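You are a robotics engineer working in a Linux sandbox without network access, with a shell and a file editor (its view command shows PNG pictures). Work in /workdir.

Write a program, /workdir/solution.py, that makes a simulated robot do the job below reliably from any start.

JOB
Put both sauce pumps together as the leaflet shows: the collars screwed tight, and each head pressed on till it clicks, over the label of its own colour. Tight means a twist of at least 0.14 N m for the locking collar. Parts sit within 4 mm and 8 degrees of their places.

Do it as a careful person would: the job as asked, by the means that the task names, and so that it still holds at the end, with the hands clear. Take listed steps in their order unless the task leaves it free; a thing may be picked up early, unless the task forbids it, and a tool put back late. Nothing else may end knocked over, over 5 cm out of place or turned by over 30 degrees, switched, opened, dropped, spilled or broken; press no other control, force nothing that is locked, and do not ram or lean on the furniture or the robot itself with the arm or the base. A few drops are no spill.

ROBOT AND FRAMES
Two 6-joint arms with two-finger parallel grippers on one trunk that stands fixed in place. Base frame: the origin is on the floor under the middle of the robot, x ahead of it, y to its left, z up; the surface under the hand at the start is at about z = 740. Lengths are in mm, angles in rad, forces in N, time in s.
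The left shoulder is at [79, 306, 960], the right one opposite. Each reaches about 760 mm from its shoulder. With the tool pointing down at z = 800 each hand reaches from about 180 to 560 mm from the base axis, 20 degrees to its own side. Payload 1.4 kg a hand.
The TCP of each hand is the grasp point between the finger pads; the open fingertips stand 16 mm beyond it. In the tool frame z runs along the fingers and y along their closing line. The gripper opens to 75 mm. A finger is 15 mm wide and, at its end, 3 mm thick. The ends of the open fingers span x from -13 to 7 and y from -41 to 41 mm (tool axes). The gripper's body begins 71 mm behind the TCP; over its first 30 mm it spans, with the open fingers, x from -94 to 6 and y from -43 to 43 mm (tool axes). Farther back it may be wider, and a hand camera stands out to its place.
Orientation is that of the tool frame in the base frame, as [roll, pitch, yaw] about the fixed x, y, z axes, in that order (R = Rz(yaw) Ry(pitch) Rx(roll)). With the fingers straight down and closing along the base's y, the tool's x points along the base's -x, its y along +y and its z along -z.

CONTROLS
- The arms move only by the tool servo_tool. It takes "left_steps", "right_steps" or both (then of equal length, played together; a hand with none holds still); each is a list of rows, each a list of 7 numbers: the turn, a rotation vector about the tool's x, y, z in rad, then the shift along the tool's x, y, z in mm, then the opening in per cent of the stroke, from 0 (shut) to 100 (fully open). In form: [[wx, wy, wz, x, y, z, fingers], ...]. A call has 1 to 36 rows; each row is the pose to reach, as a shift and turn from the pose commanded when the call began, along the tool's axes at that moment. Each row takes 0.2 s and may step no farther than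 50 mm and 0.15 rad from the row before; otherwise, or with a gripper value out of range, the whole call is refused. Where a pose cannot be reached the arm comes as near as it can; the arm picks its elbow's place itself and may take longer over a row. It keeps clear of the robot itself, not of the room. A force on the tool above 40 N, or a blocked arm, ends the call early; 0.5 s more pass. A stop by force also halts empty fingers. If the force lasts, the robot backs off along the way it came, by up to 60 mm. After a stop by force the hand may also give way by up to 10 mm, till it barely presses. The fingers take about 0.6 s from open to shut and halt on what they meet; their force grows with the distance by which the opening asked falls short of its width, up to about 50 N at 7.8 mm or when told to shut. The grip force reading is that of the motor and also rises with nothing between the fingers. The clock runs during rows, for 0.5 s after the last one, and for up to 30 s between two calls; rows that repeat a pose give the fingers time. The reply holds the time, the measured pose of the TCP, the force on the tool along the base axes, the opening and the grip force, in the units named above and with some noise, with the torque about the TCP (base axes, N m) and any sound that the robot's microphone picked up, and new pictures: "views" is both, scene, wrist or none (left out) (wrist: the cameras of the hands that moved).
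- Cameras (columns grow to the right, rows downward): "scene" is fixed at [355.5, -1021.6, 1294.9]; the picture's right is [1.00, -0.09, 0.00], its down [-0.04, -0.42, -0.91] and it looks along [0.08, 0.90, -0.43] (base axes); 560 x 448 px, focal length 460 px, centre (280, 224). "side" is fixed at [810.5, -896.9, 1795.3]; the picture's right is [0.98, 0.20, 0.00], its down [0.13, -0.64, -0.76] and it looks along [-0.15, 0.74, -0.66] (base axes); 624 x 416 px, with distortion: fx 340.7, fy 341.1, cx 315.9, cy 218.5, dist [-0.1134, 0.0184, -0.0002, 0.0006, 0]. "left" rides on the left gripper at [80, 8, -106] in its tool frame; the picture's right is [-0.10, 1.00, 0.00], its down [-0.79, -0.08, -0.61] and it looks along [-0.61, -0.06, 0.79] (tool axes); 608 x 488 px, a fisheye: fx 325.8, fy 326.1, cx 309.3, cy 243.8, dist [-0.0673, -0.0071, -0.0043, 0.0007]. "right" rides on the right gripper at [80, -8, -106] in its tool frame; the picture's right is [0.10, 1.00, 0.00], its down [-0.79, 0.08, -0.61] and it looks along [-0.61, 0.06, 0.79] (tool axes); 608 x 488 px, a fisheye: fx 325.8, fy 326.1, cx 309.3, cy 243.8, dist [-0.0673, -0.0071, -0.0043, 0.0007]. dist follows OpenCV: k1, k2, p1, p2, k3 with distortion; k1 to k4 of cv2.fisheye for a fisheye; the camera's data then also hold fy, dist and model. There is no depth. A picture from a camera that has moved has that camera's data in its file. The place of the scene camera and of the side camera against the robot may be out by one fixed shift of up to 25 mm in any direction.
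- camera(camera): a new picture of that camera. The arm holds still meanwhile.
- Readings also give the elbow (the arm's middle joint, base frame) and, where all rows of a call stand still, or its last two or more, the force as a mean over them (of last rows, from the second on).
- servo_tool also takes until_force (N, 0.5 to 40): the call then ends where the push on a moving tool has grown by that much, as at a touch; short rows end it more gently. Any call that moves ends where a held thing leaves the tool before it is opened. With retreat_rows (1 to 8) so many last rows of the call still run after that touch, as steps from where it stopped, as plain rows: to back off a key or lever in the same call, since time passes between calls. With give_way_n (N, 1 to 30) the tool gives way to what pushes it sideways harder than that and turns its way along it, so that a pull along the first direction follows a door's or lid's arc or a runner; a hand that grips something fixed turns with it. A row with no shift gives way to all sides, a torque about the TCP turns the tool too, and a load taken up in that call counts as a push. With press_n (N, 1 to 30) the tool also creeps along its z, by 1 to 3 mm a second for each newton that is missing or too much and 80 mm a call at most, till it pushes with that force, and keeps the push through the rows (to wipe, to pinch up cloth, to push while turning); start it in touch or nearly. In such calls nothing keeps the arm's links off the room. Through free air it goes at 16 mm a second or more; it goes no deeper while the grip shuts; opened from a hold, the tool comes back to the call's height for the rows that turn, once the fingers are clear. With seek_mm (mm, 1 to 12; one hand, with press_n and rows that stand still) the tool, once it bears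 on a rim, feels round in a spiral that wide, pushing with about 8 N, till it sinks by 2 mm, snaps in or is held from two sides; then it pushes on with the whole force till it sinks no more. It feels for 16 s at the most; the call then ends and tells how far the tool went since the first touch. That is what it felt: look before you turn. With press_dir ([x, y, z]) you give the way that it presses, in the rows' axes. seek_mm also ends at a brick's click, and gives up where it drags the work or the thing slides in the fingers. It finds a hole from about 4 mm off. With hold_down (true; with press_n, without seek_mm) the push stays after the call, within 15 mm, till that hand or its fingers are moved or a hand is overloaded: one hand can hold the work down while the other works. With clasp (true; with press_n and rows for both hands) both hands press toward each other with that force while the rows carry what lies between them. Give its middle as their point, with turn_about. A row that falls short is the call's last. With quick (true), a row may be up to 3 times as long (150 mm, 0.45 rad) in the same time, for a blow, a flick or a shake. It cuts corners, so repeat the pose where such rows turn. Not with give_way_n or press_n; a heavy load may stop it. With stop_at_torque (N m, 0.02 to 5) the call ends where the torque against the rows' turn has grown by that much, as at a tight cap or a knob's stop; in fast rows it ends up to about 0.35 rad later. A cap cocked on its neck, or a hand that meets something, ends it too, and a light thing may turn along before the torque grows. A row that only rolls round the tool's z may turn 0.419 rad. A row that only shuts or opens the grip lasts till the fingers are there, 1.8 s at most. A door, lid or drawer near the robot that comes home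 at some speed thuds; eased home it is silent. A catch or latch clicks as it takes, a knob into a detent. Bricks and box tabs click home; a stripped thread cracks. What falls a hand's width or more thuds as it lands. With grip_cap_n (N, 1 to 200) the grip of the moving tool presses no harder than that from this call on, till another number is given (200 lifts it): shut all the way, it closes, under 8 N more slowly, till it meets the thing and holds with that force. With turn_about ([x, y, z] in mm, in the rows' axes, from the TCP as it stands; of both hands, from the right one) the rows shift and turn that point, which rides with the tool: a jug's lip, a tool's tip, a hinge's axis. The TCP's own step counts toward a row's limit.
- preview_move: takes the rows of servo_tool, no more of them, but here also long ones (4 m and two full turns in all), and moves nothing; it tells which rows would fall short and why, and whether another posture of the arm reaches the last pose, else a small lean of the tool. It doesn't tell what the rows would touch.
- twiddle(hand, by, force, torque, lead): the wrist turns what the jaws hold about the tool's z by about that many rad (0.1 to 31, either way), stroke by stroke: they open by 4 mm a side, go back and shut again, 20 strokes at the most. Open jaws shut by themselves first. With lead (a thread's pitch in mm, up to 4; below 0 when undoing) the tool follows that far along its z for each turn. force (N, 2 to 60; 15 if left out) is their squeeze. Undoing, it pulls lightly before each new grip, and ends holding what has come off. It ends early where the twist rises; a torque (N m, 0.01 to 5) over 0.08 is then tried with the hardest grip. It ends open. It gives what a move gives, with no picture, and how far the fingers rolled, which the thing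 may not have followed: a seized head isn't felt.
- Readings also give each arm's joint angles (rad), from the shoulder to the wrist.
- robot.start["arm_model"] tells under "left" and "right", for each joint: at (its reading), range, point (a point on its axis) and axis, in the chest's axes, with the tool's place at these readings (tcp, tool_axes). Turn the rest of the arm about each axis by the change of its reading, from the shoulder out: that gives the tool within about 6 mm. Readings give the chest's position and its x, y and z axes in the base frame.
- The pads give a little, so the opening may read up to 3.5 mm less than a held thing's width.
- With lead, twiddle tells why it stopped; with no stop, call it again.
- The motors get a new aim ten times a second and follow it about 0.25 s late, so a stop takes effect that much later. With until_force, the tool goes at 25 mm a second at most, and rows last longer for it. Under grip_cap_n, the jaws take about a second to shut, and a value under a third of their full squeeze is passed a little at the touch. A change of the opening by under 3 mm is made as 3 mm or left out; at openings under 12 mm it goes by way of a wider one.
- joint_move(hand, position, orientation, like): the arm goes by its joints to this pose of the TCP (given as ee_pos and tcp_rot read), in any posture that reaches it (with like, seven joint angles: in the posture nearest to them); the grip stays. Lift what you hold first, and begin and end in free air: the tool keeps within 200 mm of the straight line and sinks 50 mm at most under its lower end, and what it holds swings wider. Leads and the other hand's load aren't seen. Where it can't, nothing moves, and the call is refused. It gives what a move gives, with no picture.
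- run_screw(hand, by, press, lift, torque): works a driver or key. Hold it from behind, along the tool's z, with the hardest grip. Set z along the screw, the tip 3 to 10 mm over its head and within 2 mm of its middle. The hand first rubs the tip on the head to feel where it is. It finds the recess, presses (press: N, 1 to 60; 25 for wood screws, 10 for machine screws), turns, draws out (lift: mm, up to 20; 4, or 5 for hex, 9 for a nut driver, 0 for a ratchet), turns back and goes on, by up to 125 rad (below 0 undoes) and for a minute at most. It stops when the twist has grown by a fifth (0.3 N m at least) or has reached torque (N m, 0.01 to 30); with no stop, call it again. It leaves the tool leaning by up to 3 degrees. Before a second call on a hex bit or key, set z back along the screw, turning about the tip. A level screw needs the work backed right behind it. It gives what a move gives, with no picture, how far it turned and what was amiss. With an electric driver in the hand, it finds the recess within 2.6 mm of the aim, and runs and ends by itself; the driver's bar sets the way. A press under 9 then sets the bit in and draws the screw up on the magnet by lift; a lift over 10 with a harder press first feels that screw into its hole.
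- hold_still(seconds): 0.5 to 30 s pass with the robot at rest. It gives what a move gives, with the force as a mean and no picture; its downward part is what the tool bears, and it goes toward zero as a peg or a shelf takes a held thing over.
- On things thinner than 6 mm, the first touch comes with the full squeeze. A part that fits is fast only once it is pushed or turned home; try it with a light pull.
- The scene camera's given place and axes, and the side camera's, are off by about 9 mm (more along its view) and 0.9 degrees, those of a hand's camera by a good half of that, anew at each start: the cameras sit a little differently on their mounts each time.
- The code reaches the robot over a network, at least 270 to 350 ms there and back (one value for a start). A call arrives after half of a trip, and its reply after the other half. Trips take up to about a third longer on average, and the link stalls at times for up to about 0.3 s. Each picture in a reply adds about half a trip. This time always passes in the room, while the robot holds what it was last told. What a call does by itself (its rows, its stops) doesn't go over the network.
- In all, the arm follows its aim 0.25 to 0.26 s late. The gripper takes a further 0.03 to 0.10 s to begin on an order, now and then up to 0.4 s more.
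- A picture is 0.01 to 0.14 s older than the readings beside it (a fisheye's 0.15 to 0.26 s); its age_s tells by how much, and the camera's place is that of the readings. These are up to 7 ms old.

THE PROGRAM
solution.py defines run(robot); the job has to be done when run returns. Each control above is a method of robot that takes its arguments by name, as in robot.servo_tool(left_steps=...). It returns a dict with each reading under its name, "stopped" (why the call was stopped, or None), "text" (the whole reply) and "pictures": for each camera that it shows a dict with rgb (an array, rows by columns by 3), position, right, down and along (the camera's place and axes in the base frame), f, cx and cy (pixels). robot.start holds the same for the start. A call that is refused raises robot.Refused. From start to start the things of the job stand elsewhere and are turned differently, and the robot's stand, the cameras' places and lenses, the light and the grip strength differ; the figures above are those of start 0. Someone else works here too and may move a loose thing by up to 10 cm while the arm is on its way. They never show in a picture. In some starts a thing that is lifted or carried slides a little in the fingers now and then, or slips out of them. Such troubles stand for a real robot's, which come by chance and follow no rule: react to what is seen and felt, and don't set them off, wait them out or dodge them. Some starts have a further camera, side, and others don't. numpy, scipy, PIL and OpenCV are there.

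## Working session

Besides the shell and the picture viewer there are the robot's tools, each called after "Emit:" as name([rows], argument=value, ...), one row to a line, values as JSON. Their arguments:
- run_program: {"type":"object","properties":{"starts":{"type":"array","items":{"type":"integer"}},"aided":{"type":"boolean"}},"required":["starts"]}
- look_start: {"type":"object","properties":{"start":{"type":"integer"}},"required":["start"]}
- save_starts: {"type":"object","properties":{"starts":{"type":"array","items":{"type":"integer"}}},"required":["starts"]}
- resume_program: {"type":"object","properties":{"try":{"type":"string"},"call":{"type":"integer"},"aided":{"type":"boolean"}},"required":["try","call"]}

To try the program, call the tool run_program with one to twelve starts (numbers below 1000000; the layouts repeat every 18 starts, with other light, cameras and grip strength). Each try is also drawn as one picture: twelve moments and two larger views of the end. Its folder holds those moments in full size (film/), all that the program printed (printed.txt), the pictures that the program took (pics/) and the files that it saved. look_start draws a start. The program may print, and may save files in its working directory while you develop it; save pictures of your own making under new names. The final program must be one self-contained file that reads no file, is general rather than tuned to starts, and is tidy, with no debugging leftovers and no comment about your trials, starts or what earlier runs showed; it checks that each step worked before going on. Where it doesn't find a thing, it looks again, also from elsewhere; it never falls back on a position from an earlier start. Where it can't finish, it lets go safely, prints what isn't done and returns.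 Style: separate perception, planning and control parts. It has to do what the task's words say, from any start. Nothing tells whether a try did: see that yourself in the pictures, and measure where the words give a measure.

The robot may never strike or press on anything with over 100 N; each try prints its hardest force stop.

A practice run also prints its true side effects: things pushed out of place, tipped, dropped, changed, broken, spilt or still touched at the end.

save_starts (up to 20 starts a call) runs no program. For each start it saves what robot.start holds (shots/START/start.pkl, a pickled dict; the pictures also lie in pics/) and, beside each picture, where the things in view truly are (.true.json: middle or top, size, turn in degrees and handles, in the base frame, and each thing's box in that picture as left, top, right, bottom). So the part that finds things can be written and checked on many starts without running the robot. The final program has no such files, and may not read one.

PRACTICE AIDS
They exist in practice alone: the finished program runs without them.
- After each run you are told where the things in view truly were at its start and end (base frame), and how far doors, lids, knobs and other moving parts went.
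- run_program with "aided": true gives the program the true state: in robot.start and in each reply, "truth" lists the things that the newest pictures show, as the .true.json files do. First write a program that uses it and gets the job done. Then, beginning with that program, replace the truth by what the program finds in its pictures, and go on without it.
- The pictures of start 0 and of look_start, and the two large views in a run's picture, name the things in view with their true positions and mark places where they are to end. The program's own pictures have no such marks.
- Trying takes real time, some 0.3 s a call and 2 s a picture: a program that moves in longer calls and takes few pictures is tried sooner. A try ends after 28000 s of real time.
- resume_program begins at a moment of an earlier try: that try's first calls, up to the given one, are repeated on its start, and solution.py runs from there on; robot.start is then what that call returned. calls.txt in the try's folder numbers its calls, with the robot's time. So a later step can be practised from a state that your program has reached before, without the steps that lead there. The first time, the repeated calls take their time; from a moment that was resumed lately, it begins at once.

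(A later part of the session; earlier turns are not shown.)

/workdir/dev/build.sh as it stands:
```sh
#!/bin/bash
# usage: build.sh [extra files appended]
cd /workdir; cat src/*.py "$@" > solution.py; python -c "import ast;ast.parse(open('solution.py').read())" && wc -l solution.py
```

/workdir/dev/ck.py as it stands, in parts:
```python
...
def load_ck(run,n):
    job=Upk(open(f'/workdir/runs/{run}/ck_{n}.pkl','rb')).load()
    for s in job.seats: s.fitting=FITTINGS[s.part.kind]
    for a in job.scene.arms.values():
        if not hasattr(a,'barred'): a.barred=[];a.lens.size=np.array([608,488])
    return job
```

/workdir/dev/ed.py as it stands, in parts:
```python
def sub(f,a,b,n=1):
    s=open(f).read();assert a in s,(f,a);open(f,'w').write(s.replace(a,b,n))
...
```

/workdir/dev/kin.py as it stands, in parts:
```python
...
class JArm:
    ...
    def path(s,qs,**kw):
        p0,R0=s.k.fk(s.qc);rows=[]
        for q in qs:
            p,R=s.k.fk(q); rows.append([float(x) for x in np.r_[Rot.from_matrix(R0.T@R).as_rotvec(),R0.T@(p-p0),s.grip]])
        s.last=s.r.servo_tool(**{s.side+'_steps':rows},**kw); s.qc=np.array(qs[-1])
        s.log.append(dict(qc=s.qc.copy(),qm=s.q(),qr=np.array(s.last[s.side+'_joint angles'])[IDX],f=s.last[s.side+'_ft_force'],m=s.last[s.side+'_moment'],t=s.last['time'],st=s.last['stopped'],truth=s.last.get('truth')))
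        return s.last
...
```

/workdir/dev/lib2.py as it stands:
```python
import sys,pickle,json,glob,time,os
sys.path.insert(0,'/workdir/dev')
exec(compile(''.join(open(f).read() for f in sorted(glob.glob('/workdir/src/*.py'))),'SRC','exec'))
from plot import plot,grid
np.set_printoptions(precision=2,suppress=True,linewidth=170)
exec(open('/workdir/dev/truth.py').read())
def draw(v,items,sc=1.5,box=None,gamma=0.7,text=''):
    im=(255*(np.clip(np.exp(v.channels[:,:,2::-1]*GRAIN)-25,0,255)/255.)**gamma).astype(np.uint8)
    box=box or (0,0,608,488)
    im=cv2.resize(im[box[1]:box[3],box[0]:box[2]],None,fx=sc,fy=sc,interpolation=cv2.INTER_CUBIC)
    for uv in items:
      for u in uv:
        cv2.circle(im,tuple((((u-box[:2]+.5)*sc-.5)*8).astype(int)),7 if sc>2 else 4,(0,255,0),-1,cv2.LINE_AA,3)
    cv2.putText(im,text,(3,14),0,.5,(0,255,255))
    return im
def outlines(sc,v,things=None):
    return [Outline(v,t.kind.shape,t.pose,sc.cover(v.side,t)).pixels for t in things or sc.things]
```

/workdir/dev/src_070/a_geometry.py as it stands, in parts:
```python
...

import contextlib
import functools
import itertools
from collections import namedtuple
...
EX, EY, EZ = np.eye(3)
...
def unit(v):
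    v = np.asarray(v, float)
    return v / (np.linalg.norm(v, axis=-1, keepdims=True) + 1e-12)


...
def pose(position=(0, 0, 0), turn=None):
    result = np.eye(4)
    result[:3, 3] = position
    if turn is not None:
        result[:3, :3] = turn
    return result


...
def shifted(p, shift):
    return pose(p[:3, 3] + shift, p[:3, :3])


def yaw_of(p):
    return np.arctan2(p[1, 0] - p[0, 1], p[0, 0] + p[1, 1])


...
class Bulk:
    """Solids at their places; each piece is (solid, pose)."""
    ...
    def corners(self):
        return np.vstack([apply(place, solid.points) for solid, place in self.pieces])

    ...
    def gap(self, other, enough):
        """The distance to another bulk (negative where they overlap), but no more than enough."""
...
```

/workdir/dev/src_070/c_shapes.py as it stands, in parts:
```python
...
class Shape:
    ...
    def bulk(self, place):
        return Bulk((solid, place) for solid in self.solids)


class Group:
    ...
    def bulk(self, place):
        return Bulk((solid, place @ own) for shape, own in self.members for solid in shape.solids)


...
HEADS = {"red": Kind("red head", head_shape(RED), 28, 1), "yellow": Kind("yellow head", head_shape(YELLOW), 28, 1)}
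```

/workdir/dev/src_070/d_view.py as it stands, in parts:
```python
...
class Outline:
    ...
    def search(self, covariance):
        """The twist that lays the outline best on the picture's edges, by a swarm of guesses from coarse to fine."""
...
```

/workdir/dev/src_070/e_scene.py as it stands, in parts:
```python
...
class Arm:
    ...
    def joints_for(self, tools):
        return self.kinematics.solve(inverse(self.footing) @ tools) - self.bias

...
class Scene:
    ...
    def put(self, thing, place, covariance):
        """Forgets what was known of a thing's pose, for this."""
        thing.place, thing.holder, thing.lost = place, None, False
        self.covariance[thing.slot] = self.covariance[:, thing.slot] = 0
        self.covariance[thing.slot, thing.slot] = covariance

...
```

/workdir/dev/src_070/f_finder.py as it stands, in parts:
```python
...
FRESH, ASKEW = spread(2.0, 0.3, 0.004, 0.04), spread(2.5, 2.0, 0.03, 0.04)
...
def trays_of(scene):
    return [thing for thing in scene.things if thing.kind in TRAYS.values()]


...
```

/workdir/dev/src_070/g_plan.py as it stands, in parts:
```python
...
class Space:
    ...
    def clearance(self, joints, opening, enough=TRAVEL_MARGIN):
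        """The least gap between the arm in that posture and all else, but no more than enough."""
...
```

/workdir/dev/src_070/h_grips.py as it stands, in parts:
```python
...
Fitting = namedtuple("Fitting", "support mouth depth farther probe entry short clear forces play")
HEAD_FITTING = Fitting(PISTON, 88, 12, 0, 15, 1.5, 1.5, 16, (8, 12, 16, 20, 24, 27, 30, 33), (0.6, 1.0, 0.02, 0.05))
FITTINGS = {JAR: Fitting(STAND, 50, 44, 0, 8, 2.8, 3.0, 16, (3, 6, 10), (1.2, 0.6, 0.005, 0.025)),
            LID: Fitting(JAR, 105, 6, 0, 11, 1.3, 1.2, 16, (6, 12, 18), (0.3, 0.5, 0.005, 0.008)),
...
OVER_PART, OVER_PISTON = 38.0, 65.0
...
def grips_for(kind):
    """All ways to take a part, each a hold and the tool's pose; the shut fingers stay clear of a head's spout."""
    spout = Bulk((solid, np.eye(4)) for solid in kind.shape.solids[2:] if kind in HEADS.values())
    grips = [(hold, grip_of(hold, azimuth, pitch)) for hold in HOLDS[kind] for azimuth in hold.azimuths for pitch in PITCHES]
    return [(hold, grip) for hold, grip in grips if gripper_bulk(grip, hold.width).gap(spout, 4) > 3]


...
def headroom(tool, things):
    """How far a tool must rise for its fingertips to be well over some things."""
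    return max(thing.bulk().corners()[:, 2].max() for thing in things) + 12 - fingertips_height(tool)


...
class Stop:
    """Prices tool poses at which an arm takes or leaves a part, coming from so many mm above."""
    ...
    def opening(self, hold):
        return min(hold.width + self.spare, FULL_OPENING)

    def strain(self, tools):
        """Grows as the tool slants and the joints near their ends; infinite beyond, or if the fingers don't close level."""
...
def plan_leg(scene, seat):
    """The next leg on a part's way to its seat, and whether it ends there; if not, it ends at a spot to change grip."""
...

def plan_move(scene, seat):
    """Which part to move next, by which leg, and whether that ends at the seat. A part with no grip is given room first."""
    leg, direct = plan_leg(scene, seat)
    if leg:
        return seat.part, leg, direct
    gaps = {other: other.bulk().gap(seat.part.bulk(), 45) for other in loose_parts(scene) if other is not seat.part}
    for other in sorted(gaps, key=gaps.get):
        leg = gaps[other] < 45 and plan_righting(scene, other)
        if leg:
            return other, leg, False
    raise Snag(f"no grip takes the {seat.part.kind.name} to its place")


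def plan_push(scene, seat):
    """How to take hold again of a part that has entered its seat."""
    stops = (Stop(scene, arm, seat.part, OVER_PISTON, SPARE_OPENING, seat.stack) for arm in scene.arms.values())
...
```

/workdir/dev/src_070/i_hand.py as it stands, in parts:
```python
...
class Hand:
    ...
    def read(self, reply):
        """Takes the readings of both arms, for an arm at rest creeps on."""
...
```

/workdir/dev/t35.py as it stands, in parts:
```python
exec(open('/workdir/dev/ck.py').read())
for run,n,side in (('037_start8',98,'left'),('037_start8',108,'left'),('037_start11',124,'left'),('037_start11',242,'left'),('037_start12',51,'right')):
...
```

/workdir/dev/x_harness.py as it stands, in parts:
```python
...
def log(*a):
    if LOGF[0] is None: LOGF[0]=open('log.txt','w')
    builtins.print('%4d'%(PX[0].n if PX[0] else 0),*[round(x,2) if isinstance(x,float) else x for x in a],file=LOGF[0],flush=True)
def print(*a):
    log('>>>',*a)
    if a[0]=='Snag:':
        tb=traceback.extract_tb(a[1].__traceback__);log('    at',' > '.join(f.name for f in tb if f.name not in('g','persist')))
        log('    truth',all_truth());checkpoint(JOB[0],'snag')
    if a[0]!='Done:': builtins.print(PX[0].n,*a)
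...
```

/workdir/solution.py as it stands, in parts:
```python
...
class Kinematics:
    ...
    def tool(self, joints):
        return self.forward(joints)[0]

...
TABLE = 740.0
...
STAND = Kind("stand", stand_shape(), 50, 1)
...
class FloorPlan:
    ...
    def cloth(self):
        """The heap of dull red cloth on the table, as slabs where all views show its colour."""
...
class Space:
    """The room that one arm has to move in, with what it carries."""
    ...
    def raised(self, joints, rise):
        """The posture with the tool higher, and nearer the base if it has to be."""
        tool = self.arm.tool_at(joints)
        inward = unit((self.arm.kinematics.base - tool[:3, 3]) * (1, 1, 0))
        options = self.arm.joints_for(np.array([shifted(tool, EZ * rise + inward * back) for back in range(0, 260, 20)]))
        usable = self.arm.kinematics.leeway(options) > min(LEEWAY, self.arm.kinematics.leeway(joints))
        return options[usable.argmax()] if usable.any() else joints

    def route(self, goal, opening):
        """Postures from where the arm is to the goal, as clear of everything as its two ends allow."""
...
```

```bash
cd /workdir && cp dev/solution_070.py solution.py; for s in 72 73 74; do echo == $s; grep -v "look \|bearings\|aimed\|finds\|confirm\|now \|lowered" runs/071_start$s/log.txt | sed 's/sd \[[^]]*\]//; s/ M \[.*//' | cut -c1-150 | head -48; done; cat dev/ck.py; ls runs/071_start72
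```

```text
== 72
   0 CHECKPOINT start rss 110 t None wall 0 cpu 0
  42 CHECKPOINT fitting the yellow pump's jar rss 243 t 142.6 wall 174 cpu 44
  42 TAKE jar left at [502. 376. 745.] tilt 0 pitch 10 cost 0.8 h 80
  50  gripped 57.7 14.5 place [14.2 -0.  96.3] F [-1.1  0.1 -0.3]
  56    SHIFTED jar
  57  measured off [-1.8  2.5 13. ] rot [ 0.7 -0.1  0.4] q 0.66  st 0.0 | jar [309 -10 854] y162 t1 sta [361 -27 765] y-18 t0
  61  measured off [ 1.1 -2.3  7.1] rot [-0.8 -0.2 -0. ] q 0.65  st 0.0 | jar [312 -13 848] y162 t1 sta [361 -27 765] y-18 t0
  68  AIM [0. 0. 0.]
  69  dipped off [-0.9 -0.7  1.5] rot [-0.2 -0.2 -0. ] at mouth [-1.24 -0.18] F [-1.2  0.9  3.6]
  71  measured off [-1.4 -1.7  1.9] rot [-0.5 -0.3 -0.1] q 0.63  st 0.0 | jar [310 -13 842] y162 t0 sta [361 -27 765] y-18 t0
  75  measured off [ 0.6 -2.6  7.4] rot [-0.6 -0.7 -0.3] q 0.65  st 0.0 | jar [311 -14 848] y161 t0 sta [361 -27 765] y-18 t0
  80  AIM [0. 0. 0.]
  81  dipped off [-0.6  1.5 -5.3] rot [0.4 0.5 0.2] at mouth [ 0.79 -0.51] F [-0.8  1.2 -0.3]
  83  measured off [-0.7  1.6 -5.7] rot [0.3 0.5 0.3] q 0.63  st 0.0 | jar [311 -10 835] y162 t1 sta [361 -27 765] y-18 t0
  86  measured off [ -0.9   1.9 -27. ] rot [ 0.3  0.5 -0.2] q 0.65  st 0.0 | jar [311 -10 814] y162 t1 sta [361 -27 765] y-18 t0
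  89  measured off [ -0.7   2.3 -41.9] rot [0.1 0.4 0. ] q 0.62  st 0.0 | jar [311 -10 799] y162 t1 sta [361 -27 765] y-18 t0
  94  measured off [ -1.5   2.9 -41.9] rot [ 0.4  0.1 -0.1] q 0.69  st 0.0 | jar [310 -10 798] y162 t0 sta [361 -27 765] y-18 t0
  95 >>> Done: fitting the yellow pump's jar
  95 CHECKPOINT fitting the red pump's jar rss 243 t 289.8 wall 371 cpu 50
  95 TAKE jar right at [ 498. -389.  745.] tilt 1 pitch 10 cost 0.7 h 80
 106  gripped 57.7 14.1 place [14.  -0.  95.7] F [ 1.1 -0.3 -0.6]
 113  measured off [-3.3 -5.  11.1] rot [0.1 1.1 0.6] q 0.71  st 0.0 | jar [408 -48 852] y162 t1 sta [361 -27 765] y-18 t0
 117  measured off [1.4 1.8 6.3] rot [ 0.5 -0.6  0.2] q 0.72  st 0.0 | jar [411 -42 847] y162 t1 sta [361 -27 765] y-18 t0
 121  AIM [0. 0. 0.]
 122  dipped off [-1.5 -0.7 -9.6] rot [-0.5  0.5  0. ] at mouth [1.78 1.88] F [-2.  -1.7 -0.5]
 124  measured off [-2.4 -0.8 -9.3] rot [-0.7  0.5  0.1] q 0.76  st 0.0 | jar [408 -43 831] y162 t2 sta [361 -27 765] y-18 t0
 127  measured off [ -2.4  -0.5 -33.7] rot [-0.4  0.5  0.2] q 0.73  st 0.0 | jar [409 -44 807] y162 t1 sta [361 -27 765] y-18 t0
 130  measured off [ -2.7  -1.2 -42.3] rot [0.1 0.2 0.1] q 0.72  st 0.0 | jar [409 -44 799] y162 t0 sta [361 -27 765] y-18 t0
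 135  measured off [ -2.1  -0.9 -42.7] rot [0.4 0.  0.2] q 0.75  st 0.0 | jar [409 -44 798] y162 t0 sta [361 -27 765] y-18 t0
 136 >>> Done: fitting the red pump's jar
 137 >>> Both pumps are together.
 137 CHECKPOINT end rss 243 t 404.6 wall 506 cpu 56
== 73
   0 CHECKPOINT start rss 110 t None wall 0 cpu 0
  44 CHECKPOINT fitting the yellow pump's jar rss 257 t 158.6 wall 176 cpu 46
  44 TAKE jar left at [568. 484. 745.] tilt 0 pitch 20 cost 2.0 h 80
  53  gripped 57.5 16.1 place [28.8 -0.  93.6] F [ 1.5  0.2 -0.5]
  61  measured off [ 2.5  0.1 17.6] rot [ 0.5 -1.1 -0.3] q 0.73  st 0.0 | jar [384 112 859] y156 t1 sta [428  91 765] y-24 t0
  64  measured off [-0.4 -0.6  4.7] rot [-0.2 -0.3 -0.2] q 0.70  st 0.0 | jar [381 112 846] y156 t1 sta [428  91 765] y-24 t0
  66  AIM [0. 0. 0.]
  67  dipped off [-2.4  0.8 -6. ] rot [ 0.6  0.7 -0. ] at mouth [ 0.25 -0.6 ] F [-1.3  0.6 -0.6]
  69  measured off [-2.8  1.5 -7.2] rot [ 0.8  0.8 -0.2] q 0.69  st 0.0 | jar [380 113 835] y156 t1 sta [428  91 765] y-24 t0
  72  measured off [ -2.1   2.5 -28.5] rot [ 0.7  0.3 -0.2] q 0.72  st 0.0 | jar [380 114 813] y156 t0 sta [428  91 765] y-24 t0
  75  measured off [ -1.9   2.4 -43.7] rot [ 0.4  0.3 -0.2] q 0.70  st 0.0 | jar [380 114 799] y156 t0 sta [428  91 765] y-24 t0
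  80  measured off [ -1.6   3.  -43.4] rot [ 0.8  0.1 -0.3] q 0.79  st 0.0 | jar [380 114 798] y156 t0 sta [428  91 765] y-24 t0
  81 >>> Done: fitting the yellow pump's jar
  81 CHECKPOINT fitting the red pump's jar rss 257 t 267.6 wall 312 cpu 51
  81 TAKE jar right at [ 538. -353.  745.] tilt 0 pitch 30 cost 2.3 h 80
  90  gripped 57.8 15.9 place [43.2  0.  87.5] F [-0.7  0.2  3.2]
  98  measured off [-2.7 -2.9 11.5] rot [-0.8  0.5 -0.4] q 0.69  st 0.0 | jar [473  68 852] y-24 t1 sta [428  91 765] y-24 t0
 102  measured off [-0.9  0.1  3.6] rot [ 0.2 -0.3  0.1] q 0.64  st 0.0 | jar [474  70 845] y-24 t0 sta [428  91 765] y-24 t0
 104  AIM [0. 0. 0.]
 105  dipped off [ -1.9  -1.3 -10. ] rot [-0.7  0.6 -0.1] at mouth [0.67 0.92] F [-3.  -1.5 -0.4]
 107  measured off [ -2.   -0.6 -10.3] rot [-0.5  0.8  0. ] q 0.66  st 0.0 | jar [474  70 831] y-24 t1 sta [428  91 765] y-24 t0
 110  measured off [ -2.2  -0.4 -32.4] rot [0.1 0.5 0. ] q 0.63  st 0.0 | jar [474  69 809] y-24 t1 sta [428  91 765] y-24 t0
 113  measured off [ -2.2  -0.1 -43. ] rot [ 0.2  0.6 -0. ] q 0.62  st 0.0 | jar [474  70 799] y-24 t0 sta [428  91 765] y-24 t0
 118  measured off [ -2.2  -0.5 -43.5] rot [ 0.2  0.2 -0. ] q 0.71  st 0.0 | jar [474  70 798] y-24 t0 sta [428  91 765] y-24 t0
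 119 >>> Done: fitting the red pump's jar
 120 >>> Both pumps are together.
 120 CHECKPOINT end rss 257 t 371.5 wall 440 cpu 56
== 74
   0 CHECKPOINT start rss 110 t None wall 0 cpu 0
  50 CHECKPOINT fitting the yellow pump's jar rss 262 t 184.8 wall 214 cpu 57
  50 TAKE jar right at [ 509. -298.  746.] tilt 0 pitch 10 cost 0.8 h 80
  56    SHIFTED FAR jar
  57  gripped 57.5 15.3 place [13.8 -0.  96.1] F [-0.5 -0.7  4.5]
  59 SET DOWN [349. -11. 740.] tilt 0
  69 TAKE jar left at [348. -11. 740.] tilt 0 pitch 10 cost 0.7 h 80
  72    SHIFTED jar
  79  gripped 57.5 15.5 place [15.5  0.  97.2] F [-0.3  0.1 -0.1]
  86  measured off [-4.4  4.9 11.1] rot [0.6 0.8 0.3] q 0.69  st 0.0 | jar [440 106 852] y-139 t1 sta [482 136 765] y41 t0
  89  measured off [1.  1.5 6.2] rot [-0.1 -0.7 -0.1] q 0.67  st 0.0 | jar [445 104 847] y-139 t1 sta [482 136 765] y41 t0
  92  AIM [0. 0. 0.]
  93  dipped off [-1.4  0.6 -4.8] rot [ 0.4  0.4 -0. ] at mouth [ 0.36 -0.39] F [-1.3  0.3 -0.5]
  95  measured off [-1.9  1.  -4.4] rot [0.6 0.4 0.1] q 0.70  st 0.1 | jar [443 102 835] y-139 t1 sta [482 136 765] y41 t0
  98  measured off [ -2.9  -0.  -26.6] rot [ 0.1  0.5 -0.2] q 0.67  st 0.1 | jar [441 102 814] y-139 t1 sta [482 136 765] y41 t0
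 101  measured off [ -2.9   0.1 -41.6] rot [ 0.2  0.6 -0.2] q 0.68  st 0.1 | jar [441 102 799] y-139 t1 sta [482 136 765] y41 t0
 106    SHIFTED FAR stand
 106  measured off [ -7.5  -1.5 -41.6] rot [-3.1  3.4 -1.2] q 0.68  st 1.4 | jar [441 102 798] y-139 t0 sta [482 136 765] y41 t0
 107 >>> Done: fitting the yellow pump's jar
 107 CHECKPOINT fitting the red pump's jar rss 262 t 347.8 wall 416 cpu 65
 107 TAKE jar left at [524. 495. 745.] tilt 0 pitch 20 cost 1.3 h 80
 109    SHIFTED jar
 115  gripped 57.5 15.7 place [29.4  0.  92.4] F [ 1.1 -0.1 -0.1]
 122  measured off [-3.8  0.5 12.8] rot [-0.6  1.8  0.2] q 0.57  st 1.1 | jar [519 170 853] y-139 t1 sta [482 136 765] y41 t0
 126    SHIFTED jar
 126  measured off [ 1.6 -0.7  3.8] rot [-0.2 -1.1  0.3] q 0.65  st 1.1 | jar [521 169 846] y-139 t2 sta [482 136 765] y41 t0
 130  AIM [0. 0. 0.]
 131  dipped off [-0.1  0.1 -3.4] rot [ 0.1  0.1 -0.2] at mouth [ 1.2  -0.26] F [-3.6  1.   1.5]
 133  measured off [-0.5  0.3 -1.6] rot [ 0.1 -0.   0.2] q 0.64  st 1.0 | jar [520 169 839] y-140 t1 sta [482 136 765] y41 t0
 137    SHIFTED jar
 137  measured off [ 2.3 -1.5  3.7] rot [-0.4 -0.7 -0. ] q 0.67  st 1.0 | jar [522 169 846] y-140 t1 sta [482 136 765] y41 t0
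 141  AIM [ 0.4 -0.4  0. ]
 142  dipped off [ 1.3 -1.3  0.3] rot [-0.2 -0.1  0. ] at mouth [ 1.16 -1.28] F [-1.8  0.6  1.2]
 144  measured off [ 0.7 -1.4  2.2] rot [-0.2 -0.3  0.2] q 0.57  st 1.0 | jar [521 167 843] y-140 t0 sta [482 136 765] y41 t0
 148    SHIFTED jar
 148  measured off [ 2.7 -1.4  4.4] rot [-0.2 -0.6 -0. ] q 0.64  st 0.9 | jar [523 168 846] y-140 t1 sta [482 136 765] y41 t0
 153  AIM [0.4 0.4 0. ]
 154  dipped off [0.1 0.  0.3] rot [ 0.  -0.3  0.1] at mouth [-0.04  0.05] F [-0.2  0.4  3.2]
 156  measured off [-0.2  0.6  1.9] rot [ 0.1 -0.5  0.4] q 0.61  st 0.9 | jar [520 170 843] y-140 t0 sta [482 136 765] y41 t0
 160    SHIFTED jar
 160  measured off [ 3.4 -0.5  5.8] rot [-0.3 -0.5 -0.2] q 0.63  st 0.8 | jar [523 170 848] y-140 t1 sta [482 136 765] y41 t0
 160  AIM [1.2 0.4 0. ]
 161  dipped off [ 0.1  0.2 -5.7] rot [-0.   0.8 -0.2] at mouth [ 2.23 -0.35] F [-2.2  0.2 -0.1]
 163  measured off [-0.3  1.2 -4.6] rot [-0.   0.6  0.1] q 0.60  st 0.8 | jar [521 170 836] y-140 t1 sta [482 136 765] y41 t0
 166  measured off [ -0.4   1.3 -27.8] rot [ 0.2  0.3 -0.1] q 0.63  st 0.8 | jar [521 170 813] y-140 t0 sta [482 136 765] y41 t0
 169  measured off [ -0.4   1.2 -43. ] rot [0.1 0.2 0.1] q 0.63  st 0.7 | jar [521 170 799] y-140 t0 sta [482 136 765] y41 t0
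 174  measured off [ -1.7   0.5 -42.5] rot [-0.3  0.3 -1.3] q 0.59  st 0.7 | jar [521 170 798] y-140 t0 sta [482 136 765] y41 t0
 175 >>> Done: fitting the red pump's jar
# load a checkpoint offline
exec(open('/workdir/dev/lib2.py').read())
ALLK={k.name:k for k in (STAND,*TRAYS.values(),JAR,LID,BARREL,SPRING,PISTON,COLLAR,*HEADS.values())}
class Upk(pickle.Unpickler):
    def persistent_load(s,p): return None if p[0]=='robot' else ALLK[p[1]] if p[0]=='kind' else globals()[p[1]]
def load_ck(run,n):
    job=Upk(open(f'/workdir/runs/{run}/ck_{n}.pkl','rb')).load()
    for s in job.seats: s.fitting=FITTINGS[s.part.kind]
    for a in job.scene.arms.values():
        if not hasattr(a,'barred'): a.barred=[];a.lens.size=np.array([608,488])
    return job
calls.txt
ck_0.pkl
ck_137.pkl
ck_42.pkl
ck_95.pkl
film
film.png
log.txt
looks.pkl
pics
printed.txt
solution.py
```

```bash
cd /workdir && export OMP_NUM_THREADS=1 OPENBLAS_NUM_THREADS=1 && cat > dev/t67.py <<'E'
exec(open('/workdir/dev/ck.py').read())
job=load_ck('071_start72',137);sc=job.scene
seat=[s for s in job.seats if s.part.kind is HEADS['yellow']][0];p=seat.part
for s in job.seats:
    if s.part.kind not in HEADS.values(): sc.put(s.part,s.home,FRESH);s.part.fitted=True
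print(p.pose[:3,3],np.degrees(yaw_of(p.pose)),'gap to cloth',p.bulk().gap(sc.clutter,50),[round(p.bulk().gap(t.bulk(),50),1) for t in trays_of(sc)])
def show(tag,spare):
    st=Stop(sc,sc.arms['right'],p,OVER_PART,spare);R=[]
    for h,g in grips_for(p.kind):
        t=p.pose@g
        if st.strain(t[None])[0]<np.inf:
            R.append((round(min(st.space.clearance(st.arm.joints_for(shifted(t,EZ*u)),o,12) for u,o in ((0,st.opening(h)),(30,st.opening(h)))),1),round(np.degrees(np.arctan2(t[1,1],t[0,1]))),round(np.degrees(np.arccos(-t[2,2]))),round(st.strain(t[None])[0],1)))
    print(tag,spare,len(R),[tuple(map(float,r)) for r in sorted(R)[::-1][:6]])
show('all',22);show('all',12)
print(plan_leg(sc,seat)[0] is not None)
c=sc.clutter;sc.clutter=Bulk();show('no cloth',22);show('no cloth',12)
leg,d=plan_leg(sc,seat);print(leg and (leg.cost,d,leg.arm.side))
print(np.round([np.r_[s.corners.min(0),s.corners.max(0)] if hasattr(s,'corners') else 0 for s,_ in c.pieces][:12]))
E
python dev/t67.py; python - <<'E'
import glob,re
R=[]
for f in sorted(glob.glob('/workdir/runs/0[3-7]*/log.txt')):
    cur='';d=None
    for l in open(f):
        if 'CHECKPOINT' in l and 'snag' not in l: cur=l
        if "'s jar" in cur:
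            m=re.search(r'(measured|dipped) off \[(.*?)\]',l)
            if m:
                z=float(m[2].split()[2])
                if m[1]=='dipped': d=z
                elif d is not None:
                    t=re.search(r'jar \[(.*?)\]',l)
                    if t and max(z,d)>-2.8: R.append((int(t[1].split()[2]),d,z))
                    d=None
print(sorted(R))
E
```

```text
[ 354.35 -500.66  739.47] 58.43552539522335 gap to cloth 20.12926962483209 [50, np.float64(10.8)]
all 22 31 [(-2.7, 28.0, 50.0, 2.2), (-7.0, 28.0, 40.0, 1.5), (-7.2, 58.0, 50.0, 2.3), (-8.9, 43.0, 50.0, 2.3), (-10.8, 88.0, 50.0, 2.2), (-11.1, 73.0, 40.0, 1.5)]
all 12 31 [(-2.7, 28.0, 50.0, 2.2), (-7.0, 28.0, 40.0, 1.5), (-7.2, 58.0, 50.0, 2.3), (-8.9, 43.0, 50.0, 2.3), (-9.8, 73.0, 50.0, 2.3), (-10.7, 88.0, 50.0, 2.2)]
False
no cloth 22 31 [(10.2, 28.0, 20.0, 0.5), (9.6, 28.0, 30.0, 0.9), (9.1, 43.0, 10.0, 0.3), (8.7, 43.0, 0.0, 0.2), (8.1, 28.0, 40.0, 1.5), (8.0, 43.0, 10.0, 0.2)]
no cloth 12 31 [(11.5, 28.0, 20.0, 0.5), (11.1, 28.0, 30.0, 0.9), (10.6, 43.0, 0.0, 0.2), (10.4, 43.0, 10.0, 0.2), (10.3, 43.0, 10.0, 0.3), (10.2, 28.0, 40.0, 1.5)]
(np.float64(1.188310198564225), False, 'right')
[0 0 0 0 0 0 0 0 0 0 0 0]
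[(838, -2.1, -2.4), (839, -3.4, -1.6), (839, -2.3, -2.4), (839, -2.0, -2.1), (839, -2.0, -1.4), (839, -1.8, -2.3), (841, 4.8, -1.6), (842, -1.7, 1.7), (842, -1.3, -1.4), (842, -1.2, -1.5), (842, -1.2, 1.2), (842, -0.7, 1.0), (842, -0.7, 1.9), (842, -0.2, -0.2), (842, 0.3, 1.2), (842, 0.3, 1.6), (842, 0.6, 1.0), (842, 0.7, 0.8), (842, 0.7, 1.0), (842, 0.8, 0.5), (842, 0.8, 1.0), (842, 1.0, 1.1), (842, 1.1, 1.4), (842, 1.1, 1.9), (842, 1.2, 1.1), (842, 1.2, 1.8), (842, 1.3, 0.6), (842, 1.3, 0.6), (842, 1.4, 0.4), (842, 1.5, 1.9), (842, 1.7, 2.5), (842, 1.9, 2.1), (842, 2.8, 1.8), (842, 6.1, -0.1), (842, 6.6, 0.4), (842, 7.3, 1.5), (843, -0.7, 0.0), (843, 0.3, 0.2), (843, 0.3, 1.9), (843, 0.3, 2.2), (843, 0.4, 1.0), (843, 0.9, 1.9), (843, 1.3, 1.4), (843, 1.4, 1.2), (843, 1.9, 2.3), (843, 2.0, 2.5), (843, 3.0, 2.4)]
```

```bash
cd /workdir && export OMP_NUM_THREADS=1 OPENBLAS_NUM_THREADS=1 && grep -n "^class Solid" -A16 src/a_geometry.py; sed -n 226,236p src/e_scene.py
```

```text
94:class Solid:
95-    """A convex body round some points: its half-spaces, and points along its edges."""
96-
97-    def __init__(self, points, spacing=5.0):
98-        self.points = np.asarray(points, float)
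99-        hull = ConvexHull(self.points)
100-        self.planes = np.unique(hull.equations.round(4), axis=0)
101-        self.middle = (self.points.min(0) + self.points.max(0)) / 2
102-        self.radius = np.linalg.norm(self.points - self.middle, axis=1).max()
103-        lines = []
104-        for face, neighbours in enumerate(hull.neighbors):
105-            for corner, other in enumerate(neighbours):
106-                if other > face and hull.equations[face, :3] @ hull.equations[other, :3] < 0.999:
107-                    start, end = self.points[np.delete(hull.simplices[face], corner)]
108-                    lines.append(np.linspace(start, end, 2 + int(np.linalg.norm(end - start) / spacing)))
109-        self.outline = np.unique(np.vstack(lines).round(2), axis=0)
110-
        depth = np.r_[SCALE_ERROR * sight, 0, 0, 0]
        damping = np.linalg.inv(np.eye(6) + fit.information @ (SHAPE_ERROR + np.outer(depth, depth)))
        self._absorb(rates, damping @ fit.information, damping @ fit.evidence)

    def bulk(self, but=()):
        """All that is known to be on the table or in a hand."""
        return self.clutter + Bulk(piece for thing in self.things if thing not in but and not thing.lost
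                                   for piece in thing.bulk().pieces)

    def cover(self, side, but=()):
        """What may hide things from an arm's camera."""
```

```bash
cd /workdir && export OMP_NUM_THREADS=1 OPENBLAS_NUM_THREADS=1 && python - <<'E'
import sys; sys.path.insert(0,'dev')
from ed import *
sub('src/a_geometry.py','import contextlib\n','import contextlib\nimport copy\n')
sub('src/h_grips.py','Fitting(STAND, 50, 44, 0, 8, 2.8,','Fitting(STAND, 50, 44, 0, 11, 2.8,')
sub('src/h_grips.py','''def plan_move(scene, seat):
    """Which part to move next, by which leg, and whether that ends at the seat. A part with no grip is given room first."""
''','''def with_cloth_dented(scene, point, depth):
    """A copy of the scene in which the cloth has given way so far, downward and away from a point."""
    dented = copy.copy(scene)
    dented.clutter = Bulk((solid, pose(depth * unit(unit((solid.middle - point) * (1, 1, 0)) - EZ)))
                          for solid, _ in scene.clutter.pieces)
    return dented


def plan_move(scene, seat):
    """Which part to move next, by which leg, and whether that ends at the seat.

    A part with no grip is given room first; failing that, the hand may brush the cloth.
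    """
''')
sub('src/h_grips.py','''            return other, leg, False
''','''            return other, leg, False
    for depth in (8, 16, 24, 32):
        leg, direct = plan_leg(with_cloth_dented(scene, seat.part.middle, depth), seat)
        if leg:
            return seat.part, leg, direct
''')
E
dev/build.sh; cat dev/lib2.py | head -12; cat > dev/t68.py <<'E'
exec(open('/workdir/dev/ck.py').read())
import time
job=load_ck('071_start72',137);sc=job.scene
seat=[s for s in job.seats if s.part.kind is HEADS['yellow']][0];p=seat.part
for s in job.seats:
    if s.part.kind not in HEADS.values(): sc.put(s.part,s.home,FRESH);s.part.fitted=True
t=time.time();part,leg,d=plan_move(sc,seat);tool=p.pose@leg.grip
print(part.kind.name,leg.arm.side,leg.cost,d,np.degrees(np.arccos(-tool[2,2])),leg.goal[:3,3],time.time()-t)
sp=Space(sc,leg.arm,(p,));print('gap',sp.clearance(leg.arm.joints_for(tool),leg.opening))
above=shifted(tool,EZ*headroom(tool,(p,)));sp=Space(sc,leg.arm)
j=sp.raised(leg.arm.joints_for(above),max(TABLE+150-above[2,3],30));print(len(sp.route(j,leg.opening)))
leg.arm.stance=leg.arm.stance._replace(joints=j);print(len(Space(sc,leg.arm).route(leg.arm.joints_for(above),leg.opening)))
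E
python dev/t68.py; cp solution.py dev/solution_072.py; cp -r src dev/src_072; diff dev/solution_070.py solution.py
```

```text
2935 solution.py
import sys,pickle,json,glob,time,os
sys.path.insert(0,'/workdir/dev')
exec(compile(''.join(open(f).read() for f in sorted(glob.glob('/workdir/src/*.py'))),'SRC','exec'))
from plot import plot,grid
np.set_printoptions(precision=2,suppress=True,linewidth=170)
exec(open('/workdir/dev/truth.py').read())
def draw(v,items,sc=1.5,box=None,gamma=0.7,text=''):
    im=(255*(np.clip(np.exp(v.channels[:,:,2::-1]*GRAIN)-25,0,255)/255.)**gamma).astype(np.uint8)
    box=box or (0,0,608,488)
    im=cv2.resize(im[box[1]:box[3],box[0]:box[2]],None,fx=sc,fy=sc,interpolation=cv2.INTER_CUBIC)
    for uv in items:
      for u in uv:
yellow head right 7.773775681952547 False 40.19741918790341 [ 277.2  -142.58  740.  ] 5.866955757141113
gap 5.59390708059027
34
14
3a4
> import copy
1666c1667
< FITTINGS = {JAR: Fitting(STAND, 50, 44, 0, 8, 2.8, 3.0, 16, (3, 6, 10), (1.2, 0.6, 0.005, 0.025)),
---
> FITTINGS = {JAR: Fitting(STAND, 50, 44, 0, 11, 2.8, 3.0, 16, (3, 6, 10), (1.2, 0.6, 0.005, 0.025)),
2000a2002,2009
> def with_cloth_dented(scene, point, depth):
>     """A copy of the scene in which the cloth has given way so far, downward and away from a point."""
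>     dented = copy.copy(scene)
>     dented.clutter = Bulk((solid, pose(depth * unit(unit((solid.middle - point) * (1, 1, 0)) - EZ)))
>                           for solid, _ in scene.clutter.pieces)
>     return dented
> 
> 
2002c2011,2014
<     """Which part to move next, by which leg, and whether that ends at the seat. A part with no grip is given room first."""
---
>     """Which part to move next, by which leg, and whether that ends at the seat.
> 
>     A part with no grip is given room first; failing that, the hand may brush the cloth.
>     """
2010a2023,2026
>     for depth in (8, 16, 24, 32):
>         leg, direct = plan_leg(with_cloth_dented(scene, seat.part.middle, depth), seat)
>         if leg:
>             return seat.part, leg, direct
```

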